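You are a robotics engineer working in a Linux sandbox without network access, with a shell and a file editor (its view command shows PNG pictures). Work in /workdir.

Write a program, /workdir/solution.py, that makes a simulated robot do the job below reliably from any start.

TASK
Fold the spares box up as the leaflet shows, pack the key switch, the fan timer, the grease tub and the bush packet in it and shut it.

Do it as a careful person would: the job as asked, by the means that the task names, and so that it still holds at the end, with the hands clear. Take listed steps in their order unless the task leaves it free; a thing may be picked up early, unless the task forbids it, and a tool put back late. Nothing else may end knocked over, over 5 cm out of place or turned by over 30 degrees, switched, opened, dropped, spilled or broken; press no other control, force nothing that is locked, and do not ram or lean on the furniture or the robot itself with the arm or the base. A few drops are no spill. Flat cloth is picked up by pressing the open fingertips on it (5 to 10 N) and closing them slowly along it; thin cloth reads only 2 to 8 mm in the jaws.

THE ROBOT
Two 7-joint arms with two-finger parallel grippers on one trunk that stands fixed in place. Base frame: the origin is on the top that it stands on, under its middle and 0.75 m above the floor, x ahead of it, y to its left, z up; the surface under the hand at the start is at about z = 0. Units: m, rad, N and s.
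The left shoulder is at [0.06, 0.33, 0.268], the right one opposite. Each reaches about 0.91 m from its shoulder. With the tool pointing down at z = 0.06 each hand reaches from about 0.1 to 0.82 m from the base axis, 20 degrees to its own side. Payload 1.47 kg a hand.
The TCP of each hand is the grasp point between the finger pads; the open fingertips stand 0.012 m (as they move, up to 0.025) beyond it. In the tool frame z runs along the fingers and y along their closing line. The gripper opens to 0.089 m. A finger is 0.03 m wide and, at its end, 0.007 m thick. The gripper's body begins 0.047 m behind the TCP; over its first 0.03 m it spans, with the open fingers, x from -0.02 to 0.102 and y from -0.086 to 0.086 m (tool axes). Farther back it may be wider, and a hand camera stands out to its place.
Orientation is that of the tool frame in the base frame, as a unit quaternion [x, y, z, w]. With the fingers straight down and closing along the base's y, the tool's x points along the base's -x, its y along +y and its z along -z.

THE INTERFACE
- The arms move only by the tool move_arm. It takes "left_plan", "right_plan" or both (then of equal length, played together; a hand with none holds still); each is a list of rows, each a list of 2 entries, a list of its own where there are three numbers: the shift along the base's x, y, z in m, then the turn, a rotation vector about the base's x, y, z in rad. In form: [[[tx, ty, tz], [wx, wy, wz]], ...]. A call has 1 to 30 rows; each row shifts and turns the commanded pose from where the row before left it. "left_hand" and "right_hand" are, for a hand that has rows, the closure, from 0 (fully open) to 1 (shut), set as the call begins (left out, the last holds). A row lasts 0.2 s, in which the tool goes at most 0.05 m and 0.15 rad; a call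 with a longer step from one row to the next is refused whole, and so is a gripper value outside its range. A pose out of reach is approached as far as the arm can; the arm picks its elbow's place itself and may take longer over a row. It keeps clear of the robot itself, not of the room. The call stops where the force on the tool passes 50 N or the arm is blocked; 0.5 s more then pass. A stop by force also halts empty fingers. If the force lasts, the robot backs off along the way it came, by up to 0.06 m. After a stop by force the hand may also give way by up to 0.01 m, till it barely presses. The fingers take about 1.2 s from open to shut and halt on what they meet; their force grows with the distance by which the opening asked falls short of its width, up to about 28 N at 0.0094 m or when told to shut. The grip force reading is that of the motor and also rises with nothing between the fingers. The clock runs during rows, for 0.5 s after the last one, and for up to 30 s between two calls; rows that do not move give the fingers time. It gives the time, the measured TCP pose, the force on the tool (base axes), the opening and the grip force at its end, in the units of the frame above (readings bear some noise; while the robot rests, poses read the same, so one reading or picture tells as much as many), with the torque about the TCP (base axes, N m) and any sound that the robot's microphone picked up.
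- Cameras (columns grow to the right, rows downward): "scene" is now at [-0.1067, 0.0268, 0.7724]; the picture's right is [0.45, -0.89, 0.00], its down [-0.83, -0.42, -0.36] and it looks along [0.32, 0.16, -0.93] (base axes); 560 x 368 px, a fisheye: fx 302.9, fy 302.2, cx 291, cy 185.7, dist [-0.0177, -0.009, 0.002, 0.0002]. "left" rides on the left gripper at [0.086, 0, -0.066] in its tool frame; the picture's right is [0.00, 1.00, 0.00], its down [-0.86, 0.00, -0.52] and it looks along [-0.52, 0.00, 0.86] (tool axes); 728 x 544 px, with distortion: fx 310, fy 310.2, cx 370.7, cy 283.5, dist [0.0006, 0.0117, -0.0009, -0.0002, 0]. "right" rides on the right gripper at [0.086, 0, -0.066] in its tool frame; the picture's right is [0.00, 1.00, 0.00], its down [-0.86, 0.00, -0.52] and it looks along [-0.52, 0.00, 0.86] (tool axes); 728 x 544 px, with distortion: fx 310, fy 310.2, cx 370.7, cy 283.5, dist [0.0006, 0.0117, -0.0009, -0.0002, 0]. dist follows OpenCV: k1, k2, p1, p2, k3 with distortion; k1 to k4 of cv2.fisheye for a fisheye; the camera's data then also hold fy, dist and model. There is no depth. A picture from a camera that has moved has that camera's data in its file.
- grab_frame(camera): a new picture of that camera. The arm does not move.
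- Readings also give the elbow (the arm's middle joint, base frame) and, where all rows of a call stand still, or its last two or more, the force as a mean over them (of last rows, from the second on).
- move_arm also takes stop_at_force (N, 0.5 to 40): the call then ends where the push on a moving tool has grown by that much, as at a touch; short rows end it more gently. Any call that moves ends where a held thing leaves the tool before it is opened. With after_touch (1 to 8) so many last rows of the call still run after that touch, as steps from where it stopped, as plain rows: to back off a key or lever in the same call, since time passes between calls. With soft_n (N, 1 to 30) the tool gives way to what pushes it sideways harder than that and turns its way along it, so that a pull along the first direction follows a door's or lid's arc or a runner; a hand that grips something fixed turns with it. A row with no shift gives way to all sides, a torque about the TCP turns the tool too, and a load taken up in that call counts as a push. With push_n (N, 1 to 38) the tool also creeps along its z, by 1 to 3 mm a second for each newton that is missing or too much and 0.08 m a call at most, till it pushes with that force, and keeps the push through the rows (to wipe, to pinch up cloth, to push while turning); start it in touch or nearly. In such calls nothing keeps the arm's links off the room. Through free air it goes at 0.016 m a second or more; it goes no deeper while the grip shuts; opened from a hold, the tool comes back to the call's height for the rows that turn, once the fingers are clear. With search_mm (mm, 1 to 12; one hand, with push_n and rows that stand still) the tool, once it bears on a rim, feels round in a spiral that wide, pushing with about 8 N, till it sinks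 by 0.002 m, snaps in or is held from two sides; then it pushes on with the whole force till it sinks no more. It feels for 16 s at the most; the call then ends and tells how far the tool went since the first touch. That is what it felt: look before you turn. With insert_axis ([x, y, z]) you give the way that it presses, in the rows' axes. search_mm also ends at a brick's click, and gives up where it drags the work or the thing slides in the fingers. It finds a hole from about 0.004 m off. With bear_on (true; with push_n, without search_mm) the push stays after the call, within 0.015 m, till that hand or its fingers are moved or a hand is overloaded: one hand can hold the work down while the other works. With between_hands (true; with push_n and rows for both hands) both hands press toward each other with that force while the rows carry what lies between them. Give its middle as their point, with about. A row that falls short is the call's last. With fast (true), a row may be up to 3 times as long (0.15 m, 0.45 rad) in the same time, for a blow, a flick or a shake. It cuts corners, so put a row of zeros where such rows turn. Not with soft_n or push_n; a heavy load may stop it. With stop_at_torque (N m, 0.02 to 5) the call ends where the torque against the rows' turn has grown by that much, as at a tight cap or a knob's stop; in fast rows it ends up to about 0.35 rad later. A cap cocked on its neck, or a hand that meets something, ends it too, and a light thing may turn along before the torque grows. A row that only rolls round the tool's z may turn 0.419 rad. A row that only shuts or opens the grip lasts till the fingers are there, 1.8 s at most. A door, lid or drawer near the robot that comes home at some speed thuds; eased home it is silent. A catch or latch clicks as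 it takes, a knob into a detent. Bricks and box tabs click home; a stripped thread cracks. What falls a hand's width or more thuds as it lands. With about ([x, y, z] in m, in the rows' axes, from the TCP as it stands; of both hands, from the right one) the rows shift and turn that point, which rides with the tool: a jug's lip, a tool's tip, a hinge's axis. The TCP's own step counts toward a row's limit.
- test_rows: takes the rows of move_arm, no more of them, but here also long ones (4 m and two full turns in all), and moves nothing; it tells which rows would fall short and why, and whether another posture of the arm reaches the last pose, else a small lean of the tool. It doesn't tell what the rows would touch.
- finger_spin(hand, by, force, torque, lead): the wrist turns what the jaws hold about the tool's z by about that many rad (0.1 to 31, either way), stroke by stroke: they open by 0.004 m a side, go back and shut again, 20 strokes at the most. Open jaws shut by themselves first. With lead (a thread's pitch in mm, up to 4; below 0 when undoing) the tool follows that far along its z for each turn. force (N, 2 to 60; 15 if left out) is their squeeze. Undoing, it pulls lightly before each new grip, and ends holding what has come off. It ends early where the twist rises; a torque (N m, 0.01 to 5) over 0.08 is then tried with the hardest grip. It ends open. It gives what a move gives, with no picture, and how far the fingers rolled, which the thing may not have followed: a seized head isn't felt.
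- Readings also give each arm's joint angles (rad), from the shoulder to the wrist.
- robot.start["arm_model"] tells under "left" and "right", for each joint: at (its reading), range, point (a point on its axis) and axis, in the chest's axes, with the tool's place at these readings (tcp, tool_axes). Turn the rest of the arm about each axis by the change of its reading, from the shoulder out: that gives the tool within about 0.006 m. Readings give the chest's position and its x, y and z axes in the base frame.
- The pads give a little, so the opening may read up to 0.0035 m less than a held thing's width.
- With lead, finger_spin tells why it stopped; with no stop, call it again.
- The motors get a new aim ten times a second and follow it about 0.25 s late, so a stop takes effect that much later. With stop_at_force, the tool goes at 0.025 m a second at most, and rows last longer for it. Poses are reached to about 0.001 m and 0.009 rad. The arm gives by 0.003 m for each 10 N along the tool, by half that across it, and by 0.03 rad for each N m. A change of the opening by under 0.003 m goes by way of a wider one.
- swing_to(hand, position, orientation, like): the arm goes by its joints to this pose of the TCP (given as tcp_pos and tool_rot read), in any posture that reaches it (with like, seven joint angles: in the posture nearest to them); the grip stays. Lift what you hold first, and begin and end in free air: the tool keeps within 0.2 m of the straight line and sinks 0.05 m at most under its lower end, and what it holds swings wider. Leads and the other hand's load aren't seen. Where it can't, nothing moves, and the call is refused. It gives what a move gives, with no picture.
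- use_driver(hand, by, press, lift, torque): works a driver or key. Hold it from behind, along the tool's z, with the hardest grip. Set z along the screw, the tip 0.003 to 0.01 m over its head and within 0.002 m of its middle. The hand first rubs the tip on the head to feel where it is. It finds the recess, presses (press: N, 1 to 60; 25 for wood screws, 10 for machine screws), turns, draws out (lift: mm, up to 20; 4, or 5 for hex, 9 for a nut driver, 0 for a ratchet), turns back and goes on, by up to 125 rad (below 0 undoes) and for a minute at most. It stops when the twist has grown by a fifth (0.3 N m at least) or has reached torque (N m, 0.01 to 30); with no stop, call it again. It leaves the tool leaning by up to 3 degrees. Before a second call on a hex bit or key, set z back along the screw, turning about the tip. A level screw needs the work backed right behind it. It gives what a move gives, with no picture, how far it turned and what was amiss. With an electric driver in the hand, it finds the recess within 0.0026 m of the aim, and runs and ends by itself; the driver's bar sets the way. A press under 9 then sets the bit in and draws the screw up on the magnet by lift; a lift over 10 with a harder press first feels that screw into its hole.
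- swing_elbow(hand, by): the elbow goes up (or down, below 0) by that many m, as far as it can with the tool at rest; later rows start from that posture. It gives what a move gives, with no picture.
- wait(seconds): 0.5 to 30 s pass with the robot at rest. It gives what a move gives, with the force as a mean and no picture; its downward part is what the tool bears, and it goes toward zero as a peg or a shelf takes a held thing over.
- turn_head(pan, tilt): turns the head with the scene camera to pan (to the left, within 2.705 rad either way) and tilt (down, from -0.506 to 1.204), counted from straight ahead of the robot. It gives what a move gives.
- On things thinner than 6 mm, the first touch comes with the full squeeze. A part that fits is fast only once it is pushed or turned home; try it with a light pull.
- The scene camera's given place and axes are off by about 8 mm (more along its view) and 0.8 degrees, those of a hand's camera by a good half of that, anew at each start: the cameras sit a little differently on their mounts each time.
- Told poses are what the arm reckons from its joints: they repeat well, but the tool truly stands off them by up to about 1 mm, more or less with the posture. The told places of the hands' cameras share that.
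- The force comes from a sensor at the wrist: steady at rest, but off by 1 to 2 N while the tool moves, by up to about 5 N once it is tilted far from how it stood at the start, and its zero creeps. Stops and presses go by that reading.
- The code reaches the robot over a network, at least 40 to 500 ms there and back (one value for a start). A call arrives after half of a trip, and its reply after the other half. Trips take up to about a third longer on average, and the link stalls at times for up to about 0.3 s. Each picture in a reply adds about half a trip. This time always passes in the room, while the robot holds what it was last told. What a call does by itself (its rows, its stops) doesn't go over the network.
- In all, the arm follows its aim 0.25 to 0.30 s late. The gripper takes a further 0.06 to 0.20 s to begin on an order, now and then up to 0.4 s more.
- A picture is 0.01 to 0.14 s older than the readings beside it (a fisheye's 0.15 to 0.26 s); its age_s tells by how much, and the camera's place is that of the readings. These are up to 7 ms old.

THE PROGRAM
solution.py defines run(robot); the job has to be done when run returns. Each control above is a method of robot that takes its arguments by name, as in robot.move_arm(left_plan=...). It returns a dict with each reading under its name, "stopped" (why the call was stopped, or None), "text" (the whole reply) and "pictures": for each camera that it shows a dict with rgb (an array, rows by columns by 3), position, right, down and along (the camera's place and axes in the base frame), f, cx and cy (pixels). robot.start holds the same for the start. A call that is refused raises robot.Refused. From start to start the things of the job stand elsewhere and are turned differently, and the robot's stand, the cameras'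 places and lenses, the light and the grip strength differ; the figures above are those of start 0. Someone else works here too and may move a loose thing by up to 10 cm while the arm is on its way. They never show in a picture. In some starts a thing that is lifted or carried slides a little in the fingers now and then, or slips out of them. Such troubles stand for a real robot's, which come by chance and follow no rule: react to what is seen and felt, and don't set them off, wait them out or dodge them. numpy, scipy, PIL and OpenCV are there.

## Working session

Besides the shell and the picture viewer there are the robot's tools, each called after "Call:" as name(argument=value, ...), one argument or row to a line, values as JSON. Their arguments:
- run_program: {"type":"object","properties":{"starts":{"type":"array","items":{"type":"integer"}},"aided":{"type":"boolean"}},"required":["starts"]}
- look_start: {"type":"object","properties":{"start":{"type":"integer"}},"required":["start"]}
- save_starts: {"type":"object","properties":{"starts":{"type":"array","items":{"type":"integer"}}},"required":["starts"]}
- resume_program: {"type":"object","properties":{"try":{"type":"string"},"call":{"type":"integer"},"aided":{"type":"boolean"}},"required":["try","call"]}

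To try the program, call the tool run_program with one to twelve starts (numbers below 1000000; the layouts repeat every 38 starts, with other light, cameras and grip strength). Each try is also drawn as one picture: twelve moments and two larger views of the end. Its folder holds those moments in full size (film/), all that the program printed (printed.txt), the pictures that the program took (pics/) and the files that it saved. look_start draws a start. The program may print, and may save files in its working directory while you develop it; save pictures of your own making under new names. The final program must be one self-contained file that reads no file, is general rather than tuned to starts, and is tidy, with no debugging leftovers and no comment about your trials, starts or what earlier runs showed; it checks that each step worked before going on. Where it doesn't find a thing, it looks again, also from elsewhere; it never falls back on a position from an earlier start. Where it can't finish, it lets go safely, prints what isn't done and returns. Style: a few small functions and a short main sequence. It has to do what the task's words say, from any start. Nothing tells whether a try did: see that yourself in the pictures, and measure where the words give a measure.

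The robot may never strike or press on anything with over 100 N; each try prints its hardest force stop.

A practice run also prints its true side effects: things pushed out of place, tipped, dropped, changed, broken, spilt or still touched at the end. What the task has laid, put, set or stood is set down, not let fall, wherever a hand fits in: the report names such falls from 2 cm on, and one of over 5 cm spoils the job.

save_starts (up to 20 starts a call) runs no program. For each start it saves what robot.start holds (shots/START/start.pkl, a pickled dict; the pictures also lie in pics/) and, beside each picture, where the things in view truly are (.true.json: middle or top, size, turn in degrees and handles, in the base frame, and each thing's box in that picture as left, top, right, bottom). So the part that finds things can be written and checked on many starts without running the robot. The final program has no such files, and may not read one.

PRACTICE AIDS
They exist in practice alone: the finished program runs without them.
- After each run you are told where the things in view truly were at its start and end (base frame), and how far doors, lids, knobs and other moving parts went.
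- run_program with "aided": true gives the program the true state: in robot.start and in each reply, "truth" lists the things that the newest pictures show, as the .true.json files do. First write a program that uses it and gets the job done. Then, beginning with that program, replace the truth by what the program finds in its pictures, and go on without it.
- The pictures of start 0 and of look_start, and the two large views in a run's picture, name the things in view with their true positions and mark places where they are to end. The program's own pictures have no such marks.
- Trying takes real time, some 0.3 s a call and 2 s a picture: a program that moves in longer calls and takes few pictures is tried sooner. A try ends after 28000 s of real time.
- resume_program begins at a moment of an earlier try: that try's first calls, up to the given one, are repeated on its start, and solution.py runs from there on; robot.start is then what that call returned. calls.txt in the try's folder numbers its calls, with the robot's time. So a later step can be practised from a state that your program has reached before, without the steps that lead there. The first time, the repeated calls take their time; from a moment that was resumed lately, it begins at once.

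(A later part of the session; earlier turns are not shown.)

```bash
cd /workdir; for d in runs/046_*; do echo -n "${d##*/}: "; grep variant $d/log.txt | cut -d' ' -f4- | tr '\n' ' '; awk '/== front wall/{f=1; printf "\n    "} /== far wing/{f=0} f && /lifted/{ gsub(/[][]/," "); printf "%s:%s,%s,%s ", $3,$4,$5,$6} f && /pried|rolled|click|topped|seated|down|pinch/{ $1=""; printf "%s |", $0}' $d/log.txt | sed -E 's/ +/ /g' | cut -c1-330; echo; done | grep -v '^$'
```

```text
046_start0: 148 140 3.5 
 pinch 2.8 [0.8 0. 0. ] |12:8.1,-1.2,-0.0 21:7.4,-1.9,-0.8 27:7.9,-2.2,-1.8 30:7.5,-2.,-2.3 33:0.6,0.1,-5.9 pried 0.6 |12:8.,-1.1,-0.3 21:7.8,-1.8,-0.9 27:8.1,-1.5,-1.6 30:6.2,-1.6,-2.6 33:0.,0.1,-6.3 pried 0.4 | rolled [ 0.6 -0.1 0.3] |
 12:8.3,-1.,-0.3 21:8.4,-1.8,-1.1 27:8.7,-1.9,-2.1 30:7.9,-1.7,-3.1 33:0.4,-0.,-7.0 pried -0.1 |12:9.1,-1.,-0.4 21:6.8,-1.4,-1.6 27:8.3,-2.,-2.9 30:7.7,-1.9,-3.7 33:4.9,-2.1,-5.1 36:5.7,-1.4,-7.0 39:4.7,-1.5,-8.9 45:2.8,-2.4,-11.0 51:2.2,-2.4,-12.1 63:1.7,-2.5,-12.3 pried 8.9 | rolled [ 0.8 -0.5 3.9] | topped [1.2 0.4 2.2] 50.5 
046_start1: 142 140 2.5 
 12:8.3,-0.7,-0.2 21:9.2,-1.3,-1.1 27:6.1,-2.,-1.2 30:7.3,-2.1,-1.7 33:7.5,-1.7,-2.7 36:5.8,-1.7,-3.8 39:5.2,-1.7,-4.7 45:1.9,-2.,-6.2 51:3.,-1.4,-8.3 63:2.4,-1.7,-10.7 pried 10.0 | rolled [-0.3 -1.3 4. ] | topped [-0.4 0.1 2.3] 49.5 | > stopped in row 3 (left hand): the held thing left the tool; the commanded pose is now the me
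046_start10: 142 130 3.5 
 pinch 2.8 [-0.1 0.1 0.1] |12:6.7,-0.9,-0.3 21:9.8,-1.5,-1.1 27:8.4,-1.8,-1.7 30:7.4,-2.1,-2.2 33:6.9,-2.,-2.7 36:6.3,-1.6,-4.4 39:4.8,-2.,-5.3 45:3.5,-1.7,-8.0 51:2.9,-1.9,-9.3 63:2.2,-2.1,-11.2 pried 8.3 | rolled [-0.6 1. 5.5] | topped [ 0.3 -0.5 2.8] 52.3 | > stopped in row 3 (left hand): the held thing left the tool; the com
046_start13: 136 130 2.5 
 12:8.4,-1.7,-0.3 21:7.5,-2.,-0.6 27:6.9,-2.6,-1.4 30:-0.1,-0.7,-4.8 pried 0.3 |12:10.,-1.9,-0.7 21:9.1,-2.2,-1.0 27:7.2,-2.5,-1.7 30:0.2,-0.6,-4.5 pried 0.8 | rolled [-0.7 0.4 -0.3] |
 12:10.,-1.7,-0.4 21:8.3,-2.3,-1.0 27:7.8,-2.6,-1.7 30:8.7,-2.5,-2.3 33:6.3,-3.,-2.7 36:6.7,-2.4,-4.4 39:5.7,-2.4,-6.0 45:3.3,-2.9,-8.3 51:2.7,-2.8,-9.8 63:2.1,-2.7,-11.7 pried 7.9 | rolled [-0.4 -0.4 4.1] | topped [0.5 0.6 1.5] 49.3 | > stopped in row 2 (left hand): the held thing left the tool; the commanded pose is now the me
 rolled [ 0.9 30.7 8.8] | topped [-0.6 0.9 -0.1] 56.2 | down [-0.2 -1. 2. ] 27.9 7.9 | pinch 0.0 [-0.4 -0.1 1.2] | seated [-0.4 1. -0.2] 25.3 | seated [0.1 1.3 2.6] 43.2 | seated [-6.3 0.8 5.1] 40.0 |
 rolled [-0.9 1.5 0.4] | topped [-1.3 2.1 2.5] 48.5 | down [-0.7 -1.2 1.8] 28.3 5.8 | pinch 0.0 [-0.8 1.1 1.4] | seated [-0.9 0.9 -0.2] 25.4 | seated [0.3 1.3 1.7] 43.3 | seated [-5.5 0.8 4.9] 39.9 |
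046_start15: 148 140 3.5 
 pinch 2.7 [-0.1 -0.5 0.3] |12:6.6,-0.8,-0.5 21:7.8,-1.3,-1.6 27:8.2,-1.6,-2.5 30:7.9,-1.5,-3.3 33:7.,-1.3,-4.0 36:5.1,-1.7,-4.4 39:5.1,-1.2,-6.5 45:3.1,-1.7,-8.7 51:2.2,-1.8,-10.1 63:2.4,-1.7,-11.1 pried 9.3 | rolled [-1. 0.9 5.4] | topped [-0.3 0. 2.9] 50.5 | > stopped in row 3 (left hand): the held thing left the tool; the co
046_start23: 142 140 2.5 
 12:7.5,-1.,-0.3 21:8.6,-1.4,-1.0 27:7.3,-1.8,-1.7 30:6.4,-1.5,-2.4 33:0.4,0.4,-5.5 pried 0.7 |12:6.9,-0.8,0.1 21:7.5,-1.5,-0.6 27:7.8,-1.9,-1.1 30:7.9,-1.9,-1.9 33:7.4,-2.,-2.0 36:6.8,-1.6,-3.0 39:6.2,-2.,-3.6 45:4.7,-1.7,-4.8 51:4.6,-2.,-6.7 63:3.3,-2.3,-8.2 pried 12.3 | rolled [-0.7 0.3 5.2] | topped [0.1 0.1 2.6] 50.8 | > st
046_start27: 136 140 3.5 
 pinch 2.9 [-0.4 0.2 0.6] |12:7.4,-1.1,-0.5 21:7.9,-1.8,-1.0 27:7.9,-2.,-2.0 30:8.1,-1.9,-2.6 33:7.6,-1.6,-2.6 36:6.7,-1.9,-3.6 39:6.9,-1.8,-4.8 45:4.,-2.3,-6.4 51:3.4,-2.4,-7.9 63:2.9,-2.,-9.6 pried 11.3 | rolled [-0.1 -0.1 4.2] | topped [0.4 0.6 2.6] 50.1 | > stopped in row 2 (left hand): the held thing left the tool; the comm
046_start29: 148 130 2.5 
 12:7.3,-1.4,-0.4 21:7.5,-1.9,-1.2 27:7.1,-2.5,-2.2 30:8.9,-2.2,-2.7 33:7.4,-2.2,-3.3 36:5.8,-2.3,-3.7 39:4.8,-2.1,-5.6 45:4.2,-2.2,-7.5 51:2.5,-2.2,-8.7 63:1.6,-2.2,-10.4 pried 10.1 | rolled [-0.1 0.2 5.1] | topped [ 0.5 -0.8 2.5] 50.5 | > stopped in row 3 (left hand): the held thing left the tool; the commanded pose is now the
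046_start31: 142 130 3.5 
 12:7.2,-1.1,-0.5 21:7.4,-1.9,-1.2 27:8.1,-2.1,-2.0 30:7.9,-2.3,-2.6 33:-0.2,-0.1,-5.9 pried 0.3 |12:8.4,-1.1,-0.6 21:8.7,-1.2,-1.8 27:7.4,-1.6,-2.5 30:7.8,-1.6,-3.0 33:6.5,-1.9,-3.6 36:6.5,-1.6,-5.2 39:5.1,-1.8,-5.9 45:3.7,-2.1,-8.0 51:2.8,-2.1,-9.5 63:2.2,-2.,-11.3 pried 9.6 | rolled [-0.6 0.9 5.6] | topped [ 0.1 -0.2 2.6] 50.
046_start34: 136 130 2.5 
 12:8.2,-1.7,-0.4 21:7.8,-2.1,-1.0 27:7.4,-2.5,-1.6 30:6.8,-2.3,-2.4 33:-0.3,-0.1,-6.3 pried 0.7 |12:7.2,-1.5,-0.1 21:9.,-2.,-1.0 27:8.1,-2.7,-2.1 30:7.8,-2.5,-2.2 33:7.3,-2.2,-3.1 36:-0.2,-0.7,-6.6 pried 0.5 | rolled [0.3 0.1 0. ] |
 12:7.6,-1.,-0.5 21:7.4,-1.9,-1.7 27:8.2,-1.9,-3.3 30:6.9,-2.2,-3.5 33:7.1,-2.1,-5.1 36:5.5,-1.4,-6.7 39:4.9,-1.8,-8.2 45:3.4,-2.1,-10.5 51:2.5,-2.3,-12.3 63:2.5,-2.2,-12.1 pried 9.1 | rolled [-0.1 0.1 5.2] | topped [ 0.8 -0.2 2.1] 50.6 | > stopped in row 3 (left hand): the held thing left the tool; the commanded pose is now the
046_start5: 136 140 3.5 
 12:8.1,-0.5,-0.5 21:7.8,-1.6,-1.5 27:8.4,-1.8,-2.2 30:8.5,-1.4,-3.0 33:7.2,-1.7,-3.6 36:6.2,-1.8,-4.9 39:5.,-1.4,-6.0 45:3.7,-1.5,-8.1 51:2.9,-1.7,-9.6 63:1.5,-1.7,-11.0 pried 8.9 | rolled [-1.4 2.1 6.9] | topped [-0.2 -0.2 2.6] 50.3 | > stopped in row 3 (left hand): the held thing left the tool; the commanded pose is now the m
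046_start7: 148 130 2.5 
 12:6.9,-0.5,-0.2 21:7.5,-1.4,-0.9 27:7.3,-1.7,-1.8 30:0.5,0.4,-5.2 pried 0.6 |12:8.1,-1.1,-0.1 21:8.3,-1.1,-0.6 27:7.,-1.4,-2.1 30:0.3,0.2,-4.5 pried 0.6 | rolled [-0.7 -0.1 0.7] |
 12:7.1,-0.7,-0.3 21:8.3,-1.2,-1.3 27:9.3,-1.3,-2.2 30:0.2,0.4,-5.1 pried 0.6 |12:7.9,-0.5,-0.3 21:7.5,-0.8,-1.0 27:7.,-1.1,-1.9 30:-0.,0.2,-5.3 pried 0.6 | rolled [-1. -0.3 0.4] |
 12:10.,-1.,-0.4 21:10.4,-1.3,-1.5 27:7.9,-1.7,-1.9 30:8.2,-1.4,-3.2 33:-0.1,-0.2,-7.3 pried -0.1 |12:8.7,-0.2,-1.3 21:7.6,-0.9,-2.5 27:7.3,-1.,-4.0 30:7.6,-1.,-5.3 33:6.4,-1.2,-6.6 36:4.7,-1.1,-8.5 39:4.2,-1.2,-10.0 45:2.6,-1.8,-12.4 51:1.4,-1.6,-12.4 63:1.8,-1.8,-12.3 pried 9.2 | rolled [-1.8 0.4 5.2] | topped [-1.1 -0.4 2.5] 
```

```bash
cd /workdir && for s in 0 7 15 29 1 5 10 23; do d=runs/046_start$s; echo -n "$s: "; awk '/== back wall/{g=1} g&&/fit q/{last=$0} /== lid/{n++; if(n==1){f=1; sub(/.*IW=[0-9\/]+/,"",last); print last}; if(n==2) f=0} f && /snap|pressed \[.*\] [0-9]|fit|lower|eased|upright|>/{ $1=""; printf "%s |", $0}' $d/log.txt | sed -E 's/ +/ /g; s/snap \[[^]]*\]//g; s/fit q=([0-9]+) \[[^]]*\] (err \[[^]]*\])[^B]*FBE=[0-9\/]+ NBE=[0-9\/]+ FW=[0-9\/]+ WT=[0-9\/]+ IW=[0-9\/]+/q\1 \2/g; s/ WT=[0-9]+//g;  s/lower ([0-9]+) (\[[^]]*\]) \[[^]]*\]/\1\2/g' | cut -c1-800; echo; grep -c "== lid" $d/log.txt; done
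```

```text
0:  BW=47/44 L=5/9 FW=87/86 NW=82/85 T=80/79
 upright [-0.6 -1.4 1.1] |  BW=91 L=20 NW=85 T=79 | 58[ 0.6 -1.9 2.6] |  BW=91 FW=87 L=55 NW=87 T=79 | 69[0.6 0.1 3.3] |  BW=91 L=63 NW=87 T=79 | 83[-1.2 -1.5 8. ] |  BW=91 L=75 NW=87 T=104 | 90[0.7 1.2 8.1] |  BW=90 L=86 NW=87 T=93 | pressed [-1.3 0.4 9.4] 51.2 |  BW=91 L=90 NW=88 | eased [0.1 1.1 0.7] 58.1 |  BW=90 L=91 NW=88 T=89 | q89 err [ 0.5 5.4 -0.1] BW=82/90 L=95/91 FW=85/88 NW=83/88 T=82/89 |  BW=90 FW=88 L=91 NW=88 T=89 |

1
7:  BW=45/44 L=6/8 FW=86/86 NW=81/84 T=73/76
 upright [ 0.9 -2. 0.2] |  BW=91 FW=86 L=23 NW=84 T=76 | 58[ 0.4 -2.1 1.4] |  BW=91 FW=87 L=58 NW=87 T=76 | 69[ 0.8 -0.1 2.6] |  BW=91 L=65 NW=87 T=76 | 83[-0.7 -3.3 10. ] |  BW=91 L=75 NW=87 T=99 | 90[-0.7 0.2 9.2] |  BW=91 L=90 NW=88 T=91 | pressed [-0.8 -0.8 10.1] 51.4 |  BW=90 L=92 NW=88 | eased [0.7 0.4 0.1] 57.9 |  BW=89 L=92 NW=88 | q89 err [ 2.1 8.3 -0.8] BW=81/89 L=94/92 FW=85/88 NW=83/88 T=76/88 |  BW=89 FW=88 L=92 NW=88 T=88 |

1
15:  BW=44/43 L=6/8 FW=87/86 NW=82/85 T=83/77
 upright [ 0. -3.2 -0.1] |  BW=91 L=21 NW=85 T=77 | 58[-0.5 -3.2 1.4] |  BW=91 FW=87 L=56 NW=87 T=77 | 69[ 0.1 -0.5 2.8] |  BW=91 L=63 NW=87 T=77 | 83[-1.4 -2. 8.8] |  BW=91 L=75 NW=87 T=100 | 90[-1.8 1.3 9. ] |  BW=90 L=90 NW=88 | pressed [-0.6 0.7 8.8] 51.0 |  BW=90 L=93 NW=88 | eased [-0.4 0. -0.1] 57.4 |  BW=90 L=93 NW=88 | q93 err [ 0.7 1.9 -0.6] BW=88/90 L=88/93 FW=85/88 NW=84/88 T=83/87 |  BW=90 FW=88 L=93 NW=88 T=87 |

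1
29:  BW=46/43 L=6/9 FW=87/86 NW=83/86 T=73/76
 upright [ 0.5 -2.8 0.2] |  BW=91 L=21 NW=86 T=76 | 58[ 1.3 -2.4 2.5] |  BW=91 FW=87 L=56 NW=87 T=76 | 69[ 0.7 -0.3 3.2] |  BW=91 L=64 NW=87 T=76 | 83[-1.6 -4. 11. ] |  BW=91 L=76 NW=87 T=98 | 90[-1.4 0.2 9. ] |  BW=90 L=91 NW=88 | pressed [-1.6 0. 10.1] 50.9 |  BW=89 L=94 NW=88 | eased [ 0.1 -0.2 0.4] 57.8 |  BW=88 L=94 NW=88 | q91 err [ 1.9 4. -0.9] BW=82/88 L=95/94 FW=85/88 NW=85/88 T=77/86 |  BW=88 FW=88 L=94 NW=88 T=86 |

1
1:  BW=48/44 L=3/8 FW=84/83 NW=79/81 T=81/78
 upright [-0.4 -2.4 0.4] |  BW=91 L=18 NW=81 T=78 | 58[ -5.6 -15.2 15.1] |  BW=91 L=42 NW=80 T=78 | 69[-0.3 0. -0.1] |  BW=57 FW=83 L=21 NW=79 T=83 | 83[-0.4 -1.5 4.5] |  BW=44 L=36 NW=79 T=88 | 90[-0.4 -2.1 6.2] |  BW=39 FW=83 L=42 NW=79 T=89 | pressed [-0.1 -0.4 0.5] 21.4 |  BW=34 L=27 NW=79 T=93 | eased [-0.4 0.2 0.1] 58.7 |  BW=38 FW=83 L=25 NW=79 T=82 | q50 err [ -10.2 -186.1 0.4] BW=90/38 L=41/25 FW=81/83 NW=79/79 T=83/82 | q10 err [-20.1 -36.8 -52.8] BW=96/38 L=97/25 FW=81/83 NW=80/79 T=83/82 | q56 err [ -1.1 -17.6 0.2] BW=22 L=54/25 FW=79/83 NW=75/79 T=83/82 | q78 err [0.5 2.4 0.2] BW=41 L=21/25 FW=83/83 NW=78/79 T=84/82 |

4
5:  BW=43/42 L=6/7 FW=79/78 NW=74/77 T=83/77
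 upright [ 0.9 -3.4 -0.1] |  BW=91 L=18 NW=77 T=77 | 58[ -4. -15.8 16.7] |  BW=91 L=42 NW=76 T=77 | 69[-1.6 -3. 6.8] |  BW=91 L=42 NW=76 T=77 | 83[ -7.1 -13.2 28.9] |  BW=91 FW=76 L=42 T=99 | 90[ -6.9 -13.4 34. ] |  BW=92 L=42 NW=75 T=84 | pressed [ 0.2 -3.4 7.9] 60.6 |  BW=91 L=42 NW=75 T=84 | eased [ 1.5 -3.3 6. ] 59.9 |  BW=91 L=42 NW=75 T=84 | q52 err [ 2.2 -19.1 0.2] BW=80 L=2/21 FW=84/76 NW=83/75 T=84/83 | q79 err [-1.7 3.2 0.8] BW=56 L=10/21 FW=77/76 NW=74/75 T=84/83 |

4
10:  BW=46/43 L=5/8 FW=84/82 NW=75/78 T=74/77
 upright [ 0.9 -3.2 0. ] |  BW=91 L=20 NW=77 T=77 | 58[ -7.6 -19. 21. ] |  BW=91 L=42 NW=77 T=77 | 69[-2.7 -9.1 18.6] |  BW=92 L=42 NW=76 T=77 | 83[ -9.3 -19.3 41.8] |  BW=92 FW=77 L=42 NW=75 T=87 | > stopped in row 1 (right hand): the force on the tool passed its limit at 54 N (the readings are from after the stop); the commanded pose is now the measured one | 90[ 0.8 -1.5 1.3] |  BW=91 L=42 NW=75 T=77 | pressed [-0.2 -2.8 7.7] 70.1 |  BW=91 L=42 NW=75 T=77 | eased [ 0.5 -2.4 7.1] 69.9 |  BW=91 L=42 NW=75 T=77 | q76 err [-0.1 -0.7 -0.9] BW=49 L=20/21 FW=78/77 NW=73/75 T=78/77 |

4
23:  BW=44/43 L=5/7 FW=83/83 NW=79/80 T=84/79
 upright [ 0. -1.5 0.3] |  BW=91 L=20 NW=80 T=79 | 58[ -4.4 -16.7 17.1] |  BW=91 L=43 NW=79 T=79 | 69[ 0.3 -0.5 0.6] |  BW=80 L=25 NW=78 | 83[ 0.4 -3.7 2.8] |  BW=88 L=11 NW=78 | 90[ 0.6 -0.5 0.9] |  BW=88 L=20 NW=78 | pressed [-1. -1.2 9. ] 42.5 |  BW=88 L=21 NW=78 T=80 | eased [ 0.9 -0.6 0. ] 57.9 |  BW=80 L=21 NW=78 | q34 err [ 4.7 -54.2 -0. ] BW=53 L=46/20 FW=81/83 NW=77/78 T=83/80 | q76 err [-0.4 -2. 0.6] BW=50 L=18/20 FW=84/83 NW=74/78 T=82/80 |

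4
```

```bash
cd /workdir && for d in runs/046_*; do echo -n "${d##*/}: "; awk '/== front wall/{f=1} /== far wing/{f=0} f && /rolled|click|topped|seated|down|pinch|fit|> /{ $1=""; printf "%s |", $0}' $d/log.txt | sed -E 's/ +/ /g; s/> stopped in row ([0-9]+) \(left hand\): the held thing left[^|]*/HT\1/g; s/fit q=([0-9]+) (\[[^]]*\]) err (\[[^]]*\])/q\1 \2\3/g; s/FBE=[0-9\/]+ NBE=[0-9\/]+//g' | awk '{i=index($0,"topped"); print substr($0, (i>170? i-170:1))}' | cut -c1-520; done; awk '/== front wall/{n++} n>=2' runs/046_start13/log.txt | grep -v lifted | cut -c1-190 | head -32
```

```text
046_start0: S=85/85 NS=83/83 FFE=96/96 NFE=86/86  | rolled [ 0.6 -0.1 0.3] | q96 [ 318.8 -120.7 -4.5][-1.2 0.3 0.5] FS=84/85 NS=83/83 FFE=96/96 NFE=86/86  | rolled [ 0.8 -0.5 3.9] | topped [1.2 0.4 2.2] 50.5 | HT2| HT3| HT2| down [ 0.2 -1.5 2.7] 28.3 8.2 | pinch 9.2 [-0.3 3.2 8.2] | > heard: click, click | seated [0.6 1.3 2. ] 48.5 | q97 [ 318.9 -120.4 -4.4][-0.1 0.6 -0.4] FS=89/89 NS=89/89 FFE=90/90 NFE=90/90  FW=91/89 WT=90/88 IW=90/91 |
046_start1:  rolled [-0.3 -1.3 4. ] | topped [-0.4 0.1 2.3] 49.5 | HT3| HT3| down [-0.4 7.9 9.4] 30.0 11.0 | pinch 21.6 [ 2.3 -0.7 5.7] | down [-1. 8.6 7.4] 30.0 10.1 | pinch 19.2 [1.2 4.4 6.2] | down [-1. 7.9 6.9] 30.4 9.4 | pinch 17.2 [0.4 5.3 5.1] | > heard: click, click | seated [-0.9 -0.3 1.7] 48.7 | q97 [325.7 195.2 0.3][ 0.7 -0.8 0.3] FS=88/89 NS=89/89 FFE=90/90 NFE=90/90  FW=90/89 WT=90/88 IW=90/91 |
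046_start10:  pinch 2.8 [-0.1 0.1 0.1] | q96 [ 265.2 -149.6 -0.2][-0.8 0.4 -0.2] FS=85/85 NS=83/83 FFE=96/97 NFE=88/88  | rolled [-0.6 1. 5.5] | topped [ 0.3 -0.5 2.8] 52.3 | HT3| down [ 0.7 -2.3 3.1] 28.0 6.9 | pinch 9.1 [0.1 0.8 9. ] | > heard: click, click | seated [-0.2 0.1 2.2] 49.0 | q97 [ 266.5 -148.6 -0.5][-0.5 0.4 -0.5] FS=88/89 NS=89/89 FFE=90/90 NFE=90/90  FW=91/89 WT=90/86 IW=90/93 |
046_start13:  rolled [-0.7 0.4 -0.3] | q97 [319.6 211.7 -1.6][-0.4 -0.3 0.4] FS=82/82 NS=82/83 FFE=96/97 NFE=90/91  | rolled [-0.4 -0.4 4.1] | topped [0.5 0.6 1.5] 49.3 | HT2| HT3| down [0.3 7.8 8.2] 30.0 9.2 | pinch 22.9 [ 1.2 -1.5 5.5] | down [-1.1 9. 6.7] 30.0 9.0 | pinch 19.1 [-1.3 3.2 5.2] | down [-0.8 8.8 5.9] 30.4 7.5 | pinch 18.1 [-0.5 5.9 5.1] | seated [-1.4 0.7 2.2] 50.4 | seated [-2.2 0.5 2.8] 50.4 | seated [-1.3 0.7 2.9] 50.4 | q84 [320.7 214.2 -1.5][-0.3 0.2 0.5] FS=88/88 NS=88/88 FFE=96/90 NFE=90/90  FW=48/90 WT=4
046_start15:  pinch 2.7 [-0.1 -0.5 0.3] | q96 [ 323.8 -209.7 0. ][-0.2 0.3 0. ] FS=84/85 NS=83/82 FFE=94/94 NFE=88/89  | rolled [-1. 0.9 5.4] | topped [-0.3 0. 2.9] 50.5 | HT3| HT4| down [-0.4 -2.5 3.4] 28.4 7.8 | pinch 9.2 [-2.7 0.7 9. ] | > heard: click, click | seated [ 0. -0.2 2.2] 48.2 | q96 [ 323.5 -209.3 0.3][-0.5 0.7 0.3] FS=88/89 NS=89/89 FFE=90/90 NFE=90/90  FW=91/89 WT=90/87 IW=90/92 |
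046_start23:  rolled [-0.7 0.3 5.2] | topped [0.1 0.1 2.6] 50.8 | HT2| down [-2. -0.4 0.5] 29.3 6.2 | pinch 9.2 [-0.1 5.6 3.6] | > heard: click, click | seated [-0.5 0. 2.8] 48.7 | q95 [321.9 -44.2 0.5][-0.1 -0.2 -0.5] FS=89/89 NS=88/89 FFE=90/90 NFE=90/90  FW=90/89 WT=90/87 IW=90/92 |
046_start27:  pinch 2.9 [-0.4 0.2 0.6] | q96 [ 289.1 -160. -0.2][ 0.1 -1. -0.2] FS=85/86 NS=83/84 FFE=94/95 NFE=86/86  | rolled [-0.1 -0.1 4.2] | topped [0.4 0.6 2.6] 50.1 | HT2| down [ 0.4 -0.5 3.3] 28.1 6.9 | pinch 9.1 [-0.5 1.9 5.7] | > heard: click, click | seated [-0.2 1.6 2.6] 49.2 | q97 [ 289.1 -159.6 -0. ][ 0.1 -0.6 -0. ] FS=88/89 NS=89/89 FFE=90/90 NFE=90/90  FW=90/89 WT=90/88 IW=90/91 |
046_start29:  rolled [-0.1 0.2 5.1] | topped [ 0.5 -0.8 2.5] 50.5 | HT3| HT4| down [-0.2 -1.9 2.7] 28.1 7.7 | pinch 9.2 [-1.4 1.9 8.9] | > heard: click, click | seated [-0.2 0.1 1.5] 48.5 | q95 [ 262.5 -195.5 -6.5][ 0.5 -0.5 0.5] FS=89/89 NS=88/89 FFE=90/90 NFE=90/90  FW=91/89 WT=90/87 IW=90/92 |
046_start31:  rolled [-0.6 0.9 5.6] | topped [ 0.1 -0.2 2.6] 50.6 | HT2| HT4| HT3| down [0.2 0.7 4.9] 29.2 8.9 | pinch 9.2 [-0.2 4.2 6.5] | > heard: click, click | seated [-0.3 -0.8 2.5] 48.6 | q95 [321.8 -56.2 1.4][-1.2 -0.2 0.4] FS=88/89 NS=89/89 FFE=90/90 NFE=90/90  FW=91/89 WT=90/87 IW=90/92 |
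046_start34:  rolled [0.3 0.1 0. ] | q96 [ 327.9 -164.5 2.5][-0.1 0.5 0.5] FS=82/83 NS=83/83 FFE=96/97 NFE=86/85  WT=0/2 | rolled [-0.1 0.1 5.2] | topped [ 0.8 -0.2 2.1] 50.6 | HT3| HT3| down [ 0.3 -2.2 1.2] 28.8 6.0 | pinch 9.4 [-1.2 2.6 4.9] | > heard: click, click | seated [-0.2 0. 1.4] 48.7 | q96 [ 329. -163.6 2.6][ 1. 0.4 -0.4] FS=88/89 NS=88/89 FFE=90/90 NFE=90/90  FW=90/89 WT=90/87 IW=90/92 |
046_start5:  rolled [-1.4 2.1 6.9] | topped [-0.2 -0.2 2.6] 50.3 | HT3| down [-0.8 -2.1 2.7] 28.5 6.6 | pinch 9.3 [-1. -0.3 5.1] | > heard: click, click | seated [-0.9 1. 1.7] 48.8 | q90 [ 293.5 -194.3 -9.6][ 0.5 -1.3 0.4] FS=88/89 NS=88/89 FFE=90/90 NFE=90/90  FW=92/89 WT=90/88 IW=90/92 |
046_start7: ] FS=82/84 NS=83/83 FFE=98/98 NFE=90/90  | rolled [-1. -0.3 0.4] | q92 [324.8 -43.7 -1.2][-0.2 1.3 -0.2] FS=82/84 NS=83/83 FFE=98/98 NFE=90/89  | rolled [-1.8 0.4 5.2] | topped [-1.1 -0.4 2.5] 50.4 | HT3| down [-1.4 -2.2 2.9] 28.8 7.0 | pinch 9.2 [-0.5 3.1 7. ] | > heard: click, click | seated [-1.6 -0.5 2.2] 48.6 | q95 [326.3 -43.5 -1.3][ 1.3 0.5 -0.3] FS=88/89 NS=88/89 FFE=90/90 NFE=90/90  FW=90/89 WT=90/87 IW=90/92 |
[242] == front wall t=435
[248] pressed [-3.5 -5.3 20.5] [319.1 156.2   3.8  -1.6  -1.2 -24.6]
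[249] bear [-4.1 -7.1 24.1] [319.7 157.3   3.6  -1.6  -1.2 -24.7]
[256] edge 0.2 [ 2.4 -0. ] [-2.5 10.6  4.1] 2.7 -1.4 [0. 0.]
[268]   pried 7.9
[270] rolled [-0.4 -0.4  4.1]
[271] topped [0.5 0.6 1.5] 49.3
[279]   > stopped in row 2 (left hand): the held thing left the tool; the commanded pose is now the measured one
[280]   > stopped in row 3 (left hand): the held thing left the tool; the commanded pose is now the measured one
[282] down [0.3 7.8 8.2] 30.0 9.2
[283] pinch 22.9 [ 1.2 -1.5  5.5]
[285] down [-1.1  9.   6.7] 30.0 9.0
[286] pinch 19.1 [-1.3  3.2  5.2]
[288] down [-0.8  8.8  5.9] 30.4 7.5
[289] pinch 18.1 [-0.5  5.9  5.1]
[297] seated [-1.4  0.7  2.2] 50.4
[300] seated [-2.2  0.5  2.8] 50.4
[303] seated [-1.3  0.7  2.9] 50.4
[307]   fit q=84 [320.7 214.2  -1.5] err [-0.3  0.2  0.5] FS=88/88 NS=88/88 FFE=96/90 NFE=90/90 FBE=96/96 NBE=86/87 FW=48/90 WT=49/70 IW=49/107
[307] == front wall t=543
[313] pressed [-2.7 -4.8 19.6] [320.1 159.2   3.5  -1.4  -0.8 -24.6]
[314] bear [-4.1 -7.7 24.1] [320.5 159.6   3.6  -1.4  -0.8 -24.6]
[315] rolled [ 0.9 30.7  8.8]
[316] topped [-0.6  0.9 -0.1] 56.2
[327] down [-0.2 -1.   2. ] 27.9 7.9
[328] pinch 0.0 [-0.4 -0.1  1.2]
[336] seated [-0.4  1.  -0.2] 25.3
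[339] seated [0.1 1.3 2.6] 43.2
[342] seated [-6.3  0.8  5.1] 40.0
[347]   fit q=82 [322.6 215.   -1.6] err [-0.4  1.   0.4] FS=84/85 NS=85/85 FFE=96/96 NFE=90/91 FBE=96/96 NBE=86/87 FW=25/14 WT=43/57 IW=47/64
[347] == front wall t=610
[353] pressed [-3.  -4.8 20.2] [321.9 159.4   3.6  -1.5  -1.  -24.6]
```

```bash
cd /workdir && for n in "far wing" "near wing" "tuck"; do echo "## $n"; for d in runs/045_* runs/046_*; do awk -v n="== $n" 'index($0,"=="){f=index($0,n)>0} f && /held /{ printf "%s ", $3} f&&/fit q/{l=$0} /== back wall/{if(l){n2=split(l,a," "); for(i=n2-2;i<=n2;i++) if(a[i]~/^(FW|NW|T)=/) printf "%s ", a[i]; print ""; exit}}' $d/log.txt; done | tr '\n' ';'; echo; done
```

```text
## far wing
160.4 FW=91/92 ;162.6 FW=90/91 ;157.4 FW=90/91 ;161.9 FW=90/91 ;159.2 FW=90/91 ;162.1 FW=90/91 ;160.3 FW=91/91 ;161.7 FW=90/91 ;161.4 FW=90/90 ;161.5 FW=91/91 ;153.7 FW=85/86 ;145.0 FW=81/83 ;148.1 FW=81/82 ;155.5 FW=85/86 ;147.8 FW=82/83 ;142.9 FW=78/79 ;154.2 FW=85/86 ;149.2 FW=81/82 ;142.6 FW=78/78 ;143.5 FW=77/78 ;154.1 FW=85/86 ;
## near wing
158.9 FW=91/92 NW=88/89 T=81/82 ;157.0 FW=90/90 NW=87/89 T=80 ;158.8 FW=91/91 NW=89/90 T=81/82 ;156.3 FW=90/90 NW=89/89 T=83 ;156.6 FW=90/91 NW=89/89 T=81 ;157.5 FW=91/91 NW=90/92 T=88/84 ;157.5 FW=91/91 NW=87/89 T=81 ;156.2 FW=90/91 NW=89/90 T=82 ;157.0 FW=88/90 NW=90/90 T=88/84 ;157.1 FW=90/91 NW=88/90 T=82 ;148.7 151.2 FW=86/86 NW=83/85 T=81 ;145.4 FW=82/83 NW=80/81 T=82/82 ;143.2 FW=82/82 NW=76/78 T=77 ;149.5 FW=86/86 NW=84/85 T=83/83 ;141.1 144.8 FW=82/83 NW=79/80 T=81 ;138.8 139.3 FW=79/79 NW=77/77 T=82 ;150.1 FW=86/86 NW=85/86 T=76 ;144.0 FW=82/82 NW=77/78 T=75 ;137.4 FW=78/78 NW=75/77 T=76 ;137.8 FW=77/78 NW=75/77 T=83/83 ;149.1 FW=86/86 NW=83/84 T=75 ;
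## tuck
142.6 FW=91/92 T=82/82 ;141.6 FW=89/90 T=81 ;143.1 FW=90/91 T=82/82 ;141.0 FW=89/91 T=84 ;142.6 FW=90/91 T=82/81 ;142.0 FW=89/91 T=89 ;142.5 FW=90/91 T=82/82 ;142.9 FW=90/91 T=83 ;143.9 FW=89/90 T=89 ;142.6 FW=90/91 T=82 ;143.1 FW=85/86 T=82/82 ;142.8 FW=82/83 T=83/82 ;131.3 FW=81/82 T=77 ;140.7 FW=85/86 T=83 ;143.3 FW=82/83 T=82/81 ;141.6 FW=78/79 T=83/82 ;131.3 FW=85/86 T=77 ;133.6 FW=81/82 T=76 ;131.3 FW=77/78 T=76 ;142.0 FW=76/78 T=83 ;132.7 FW=86/86 T=76 ;
```

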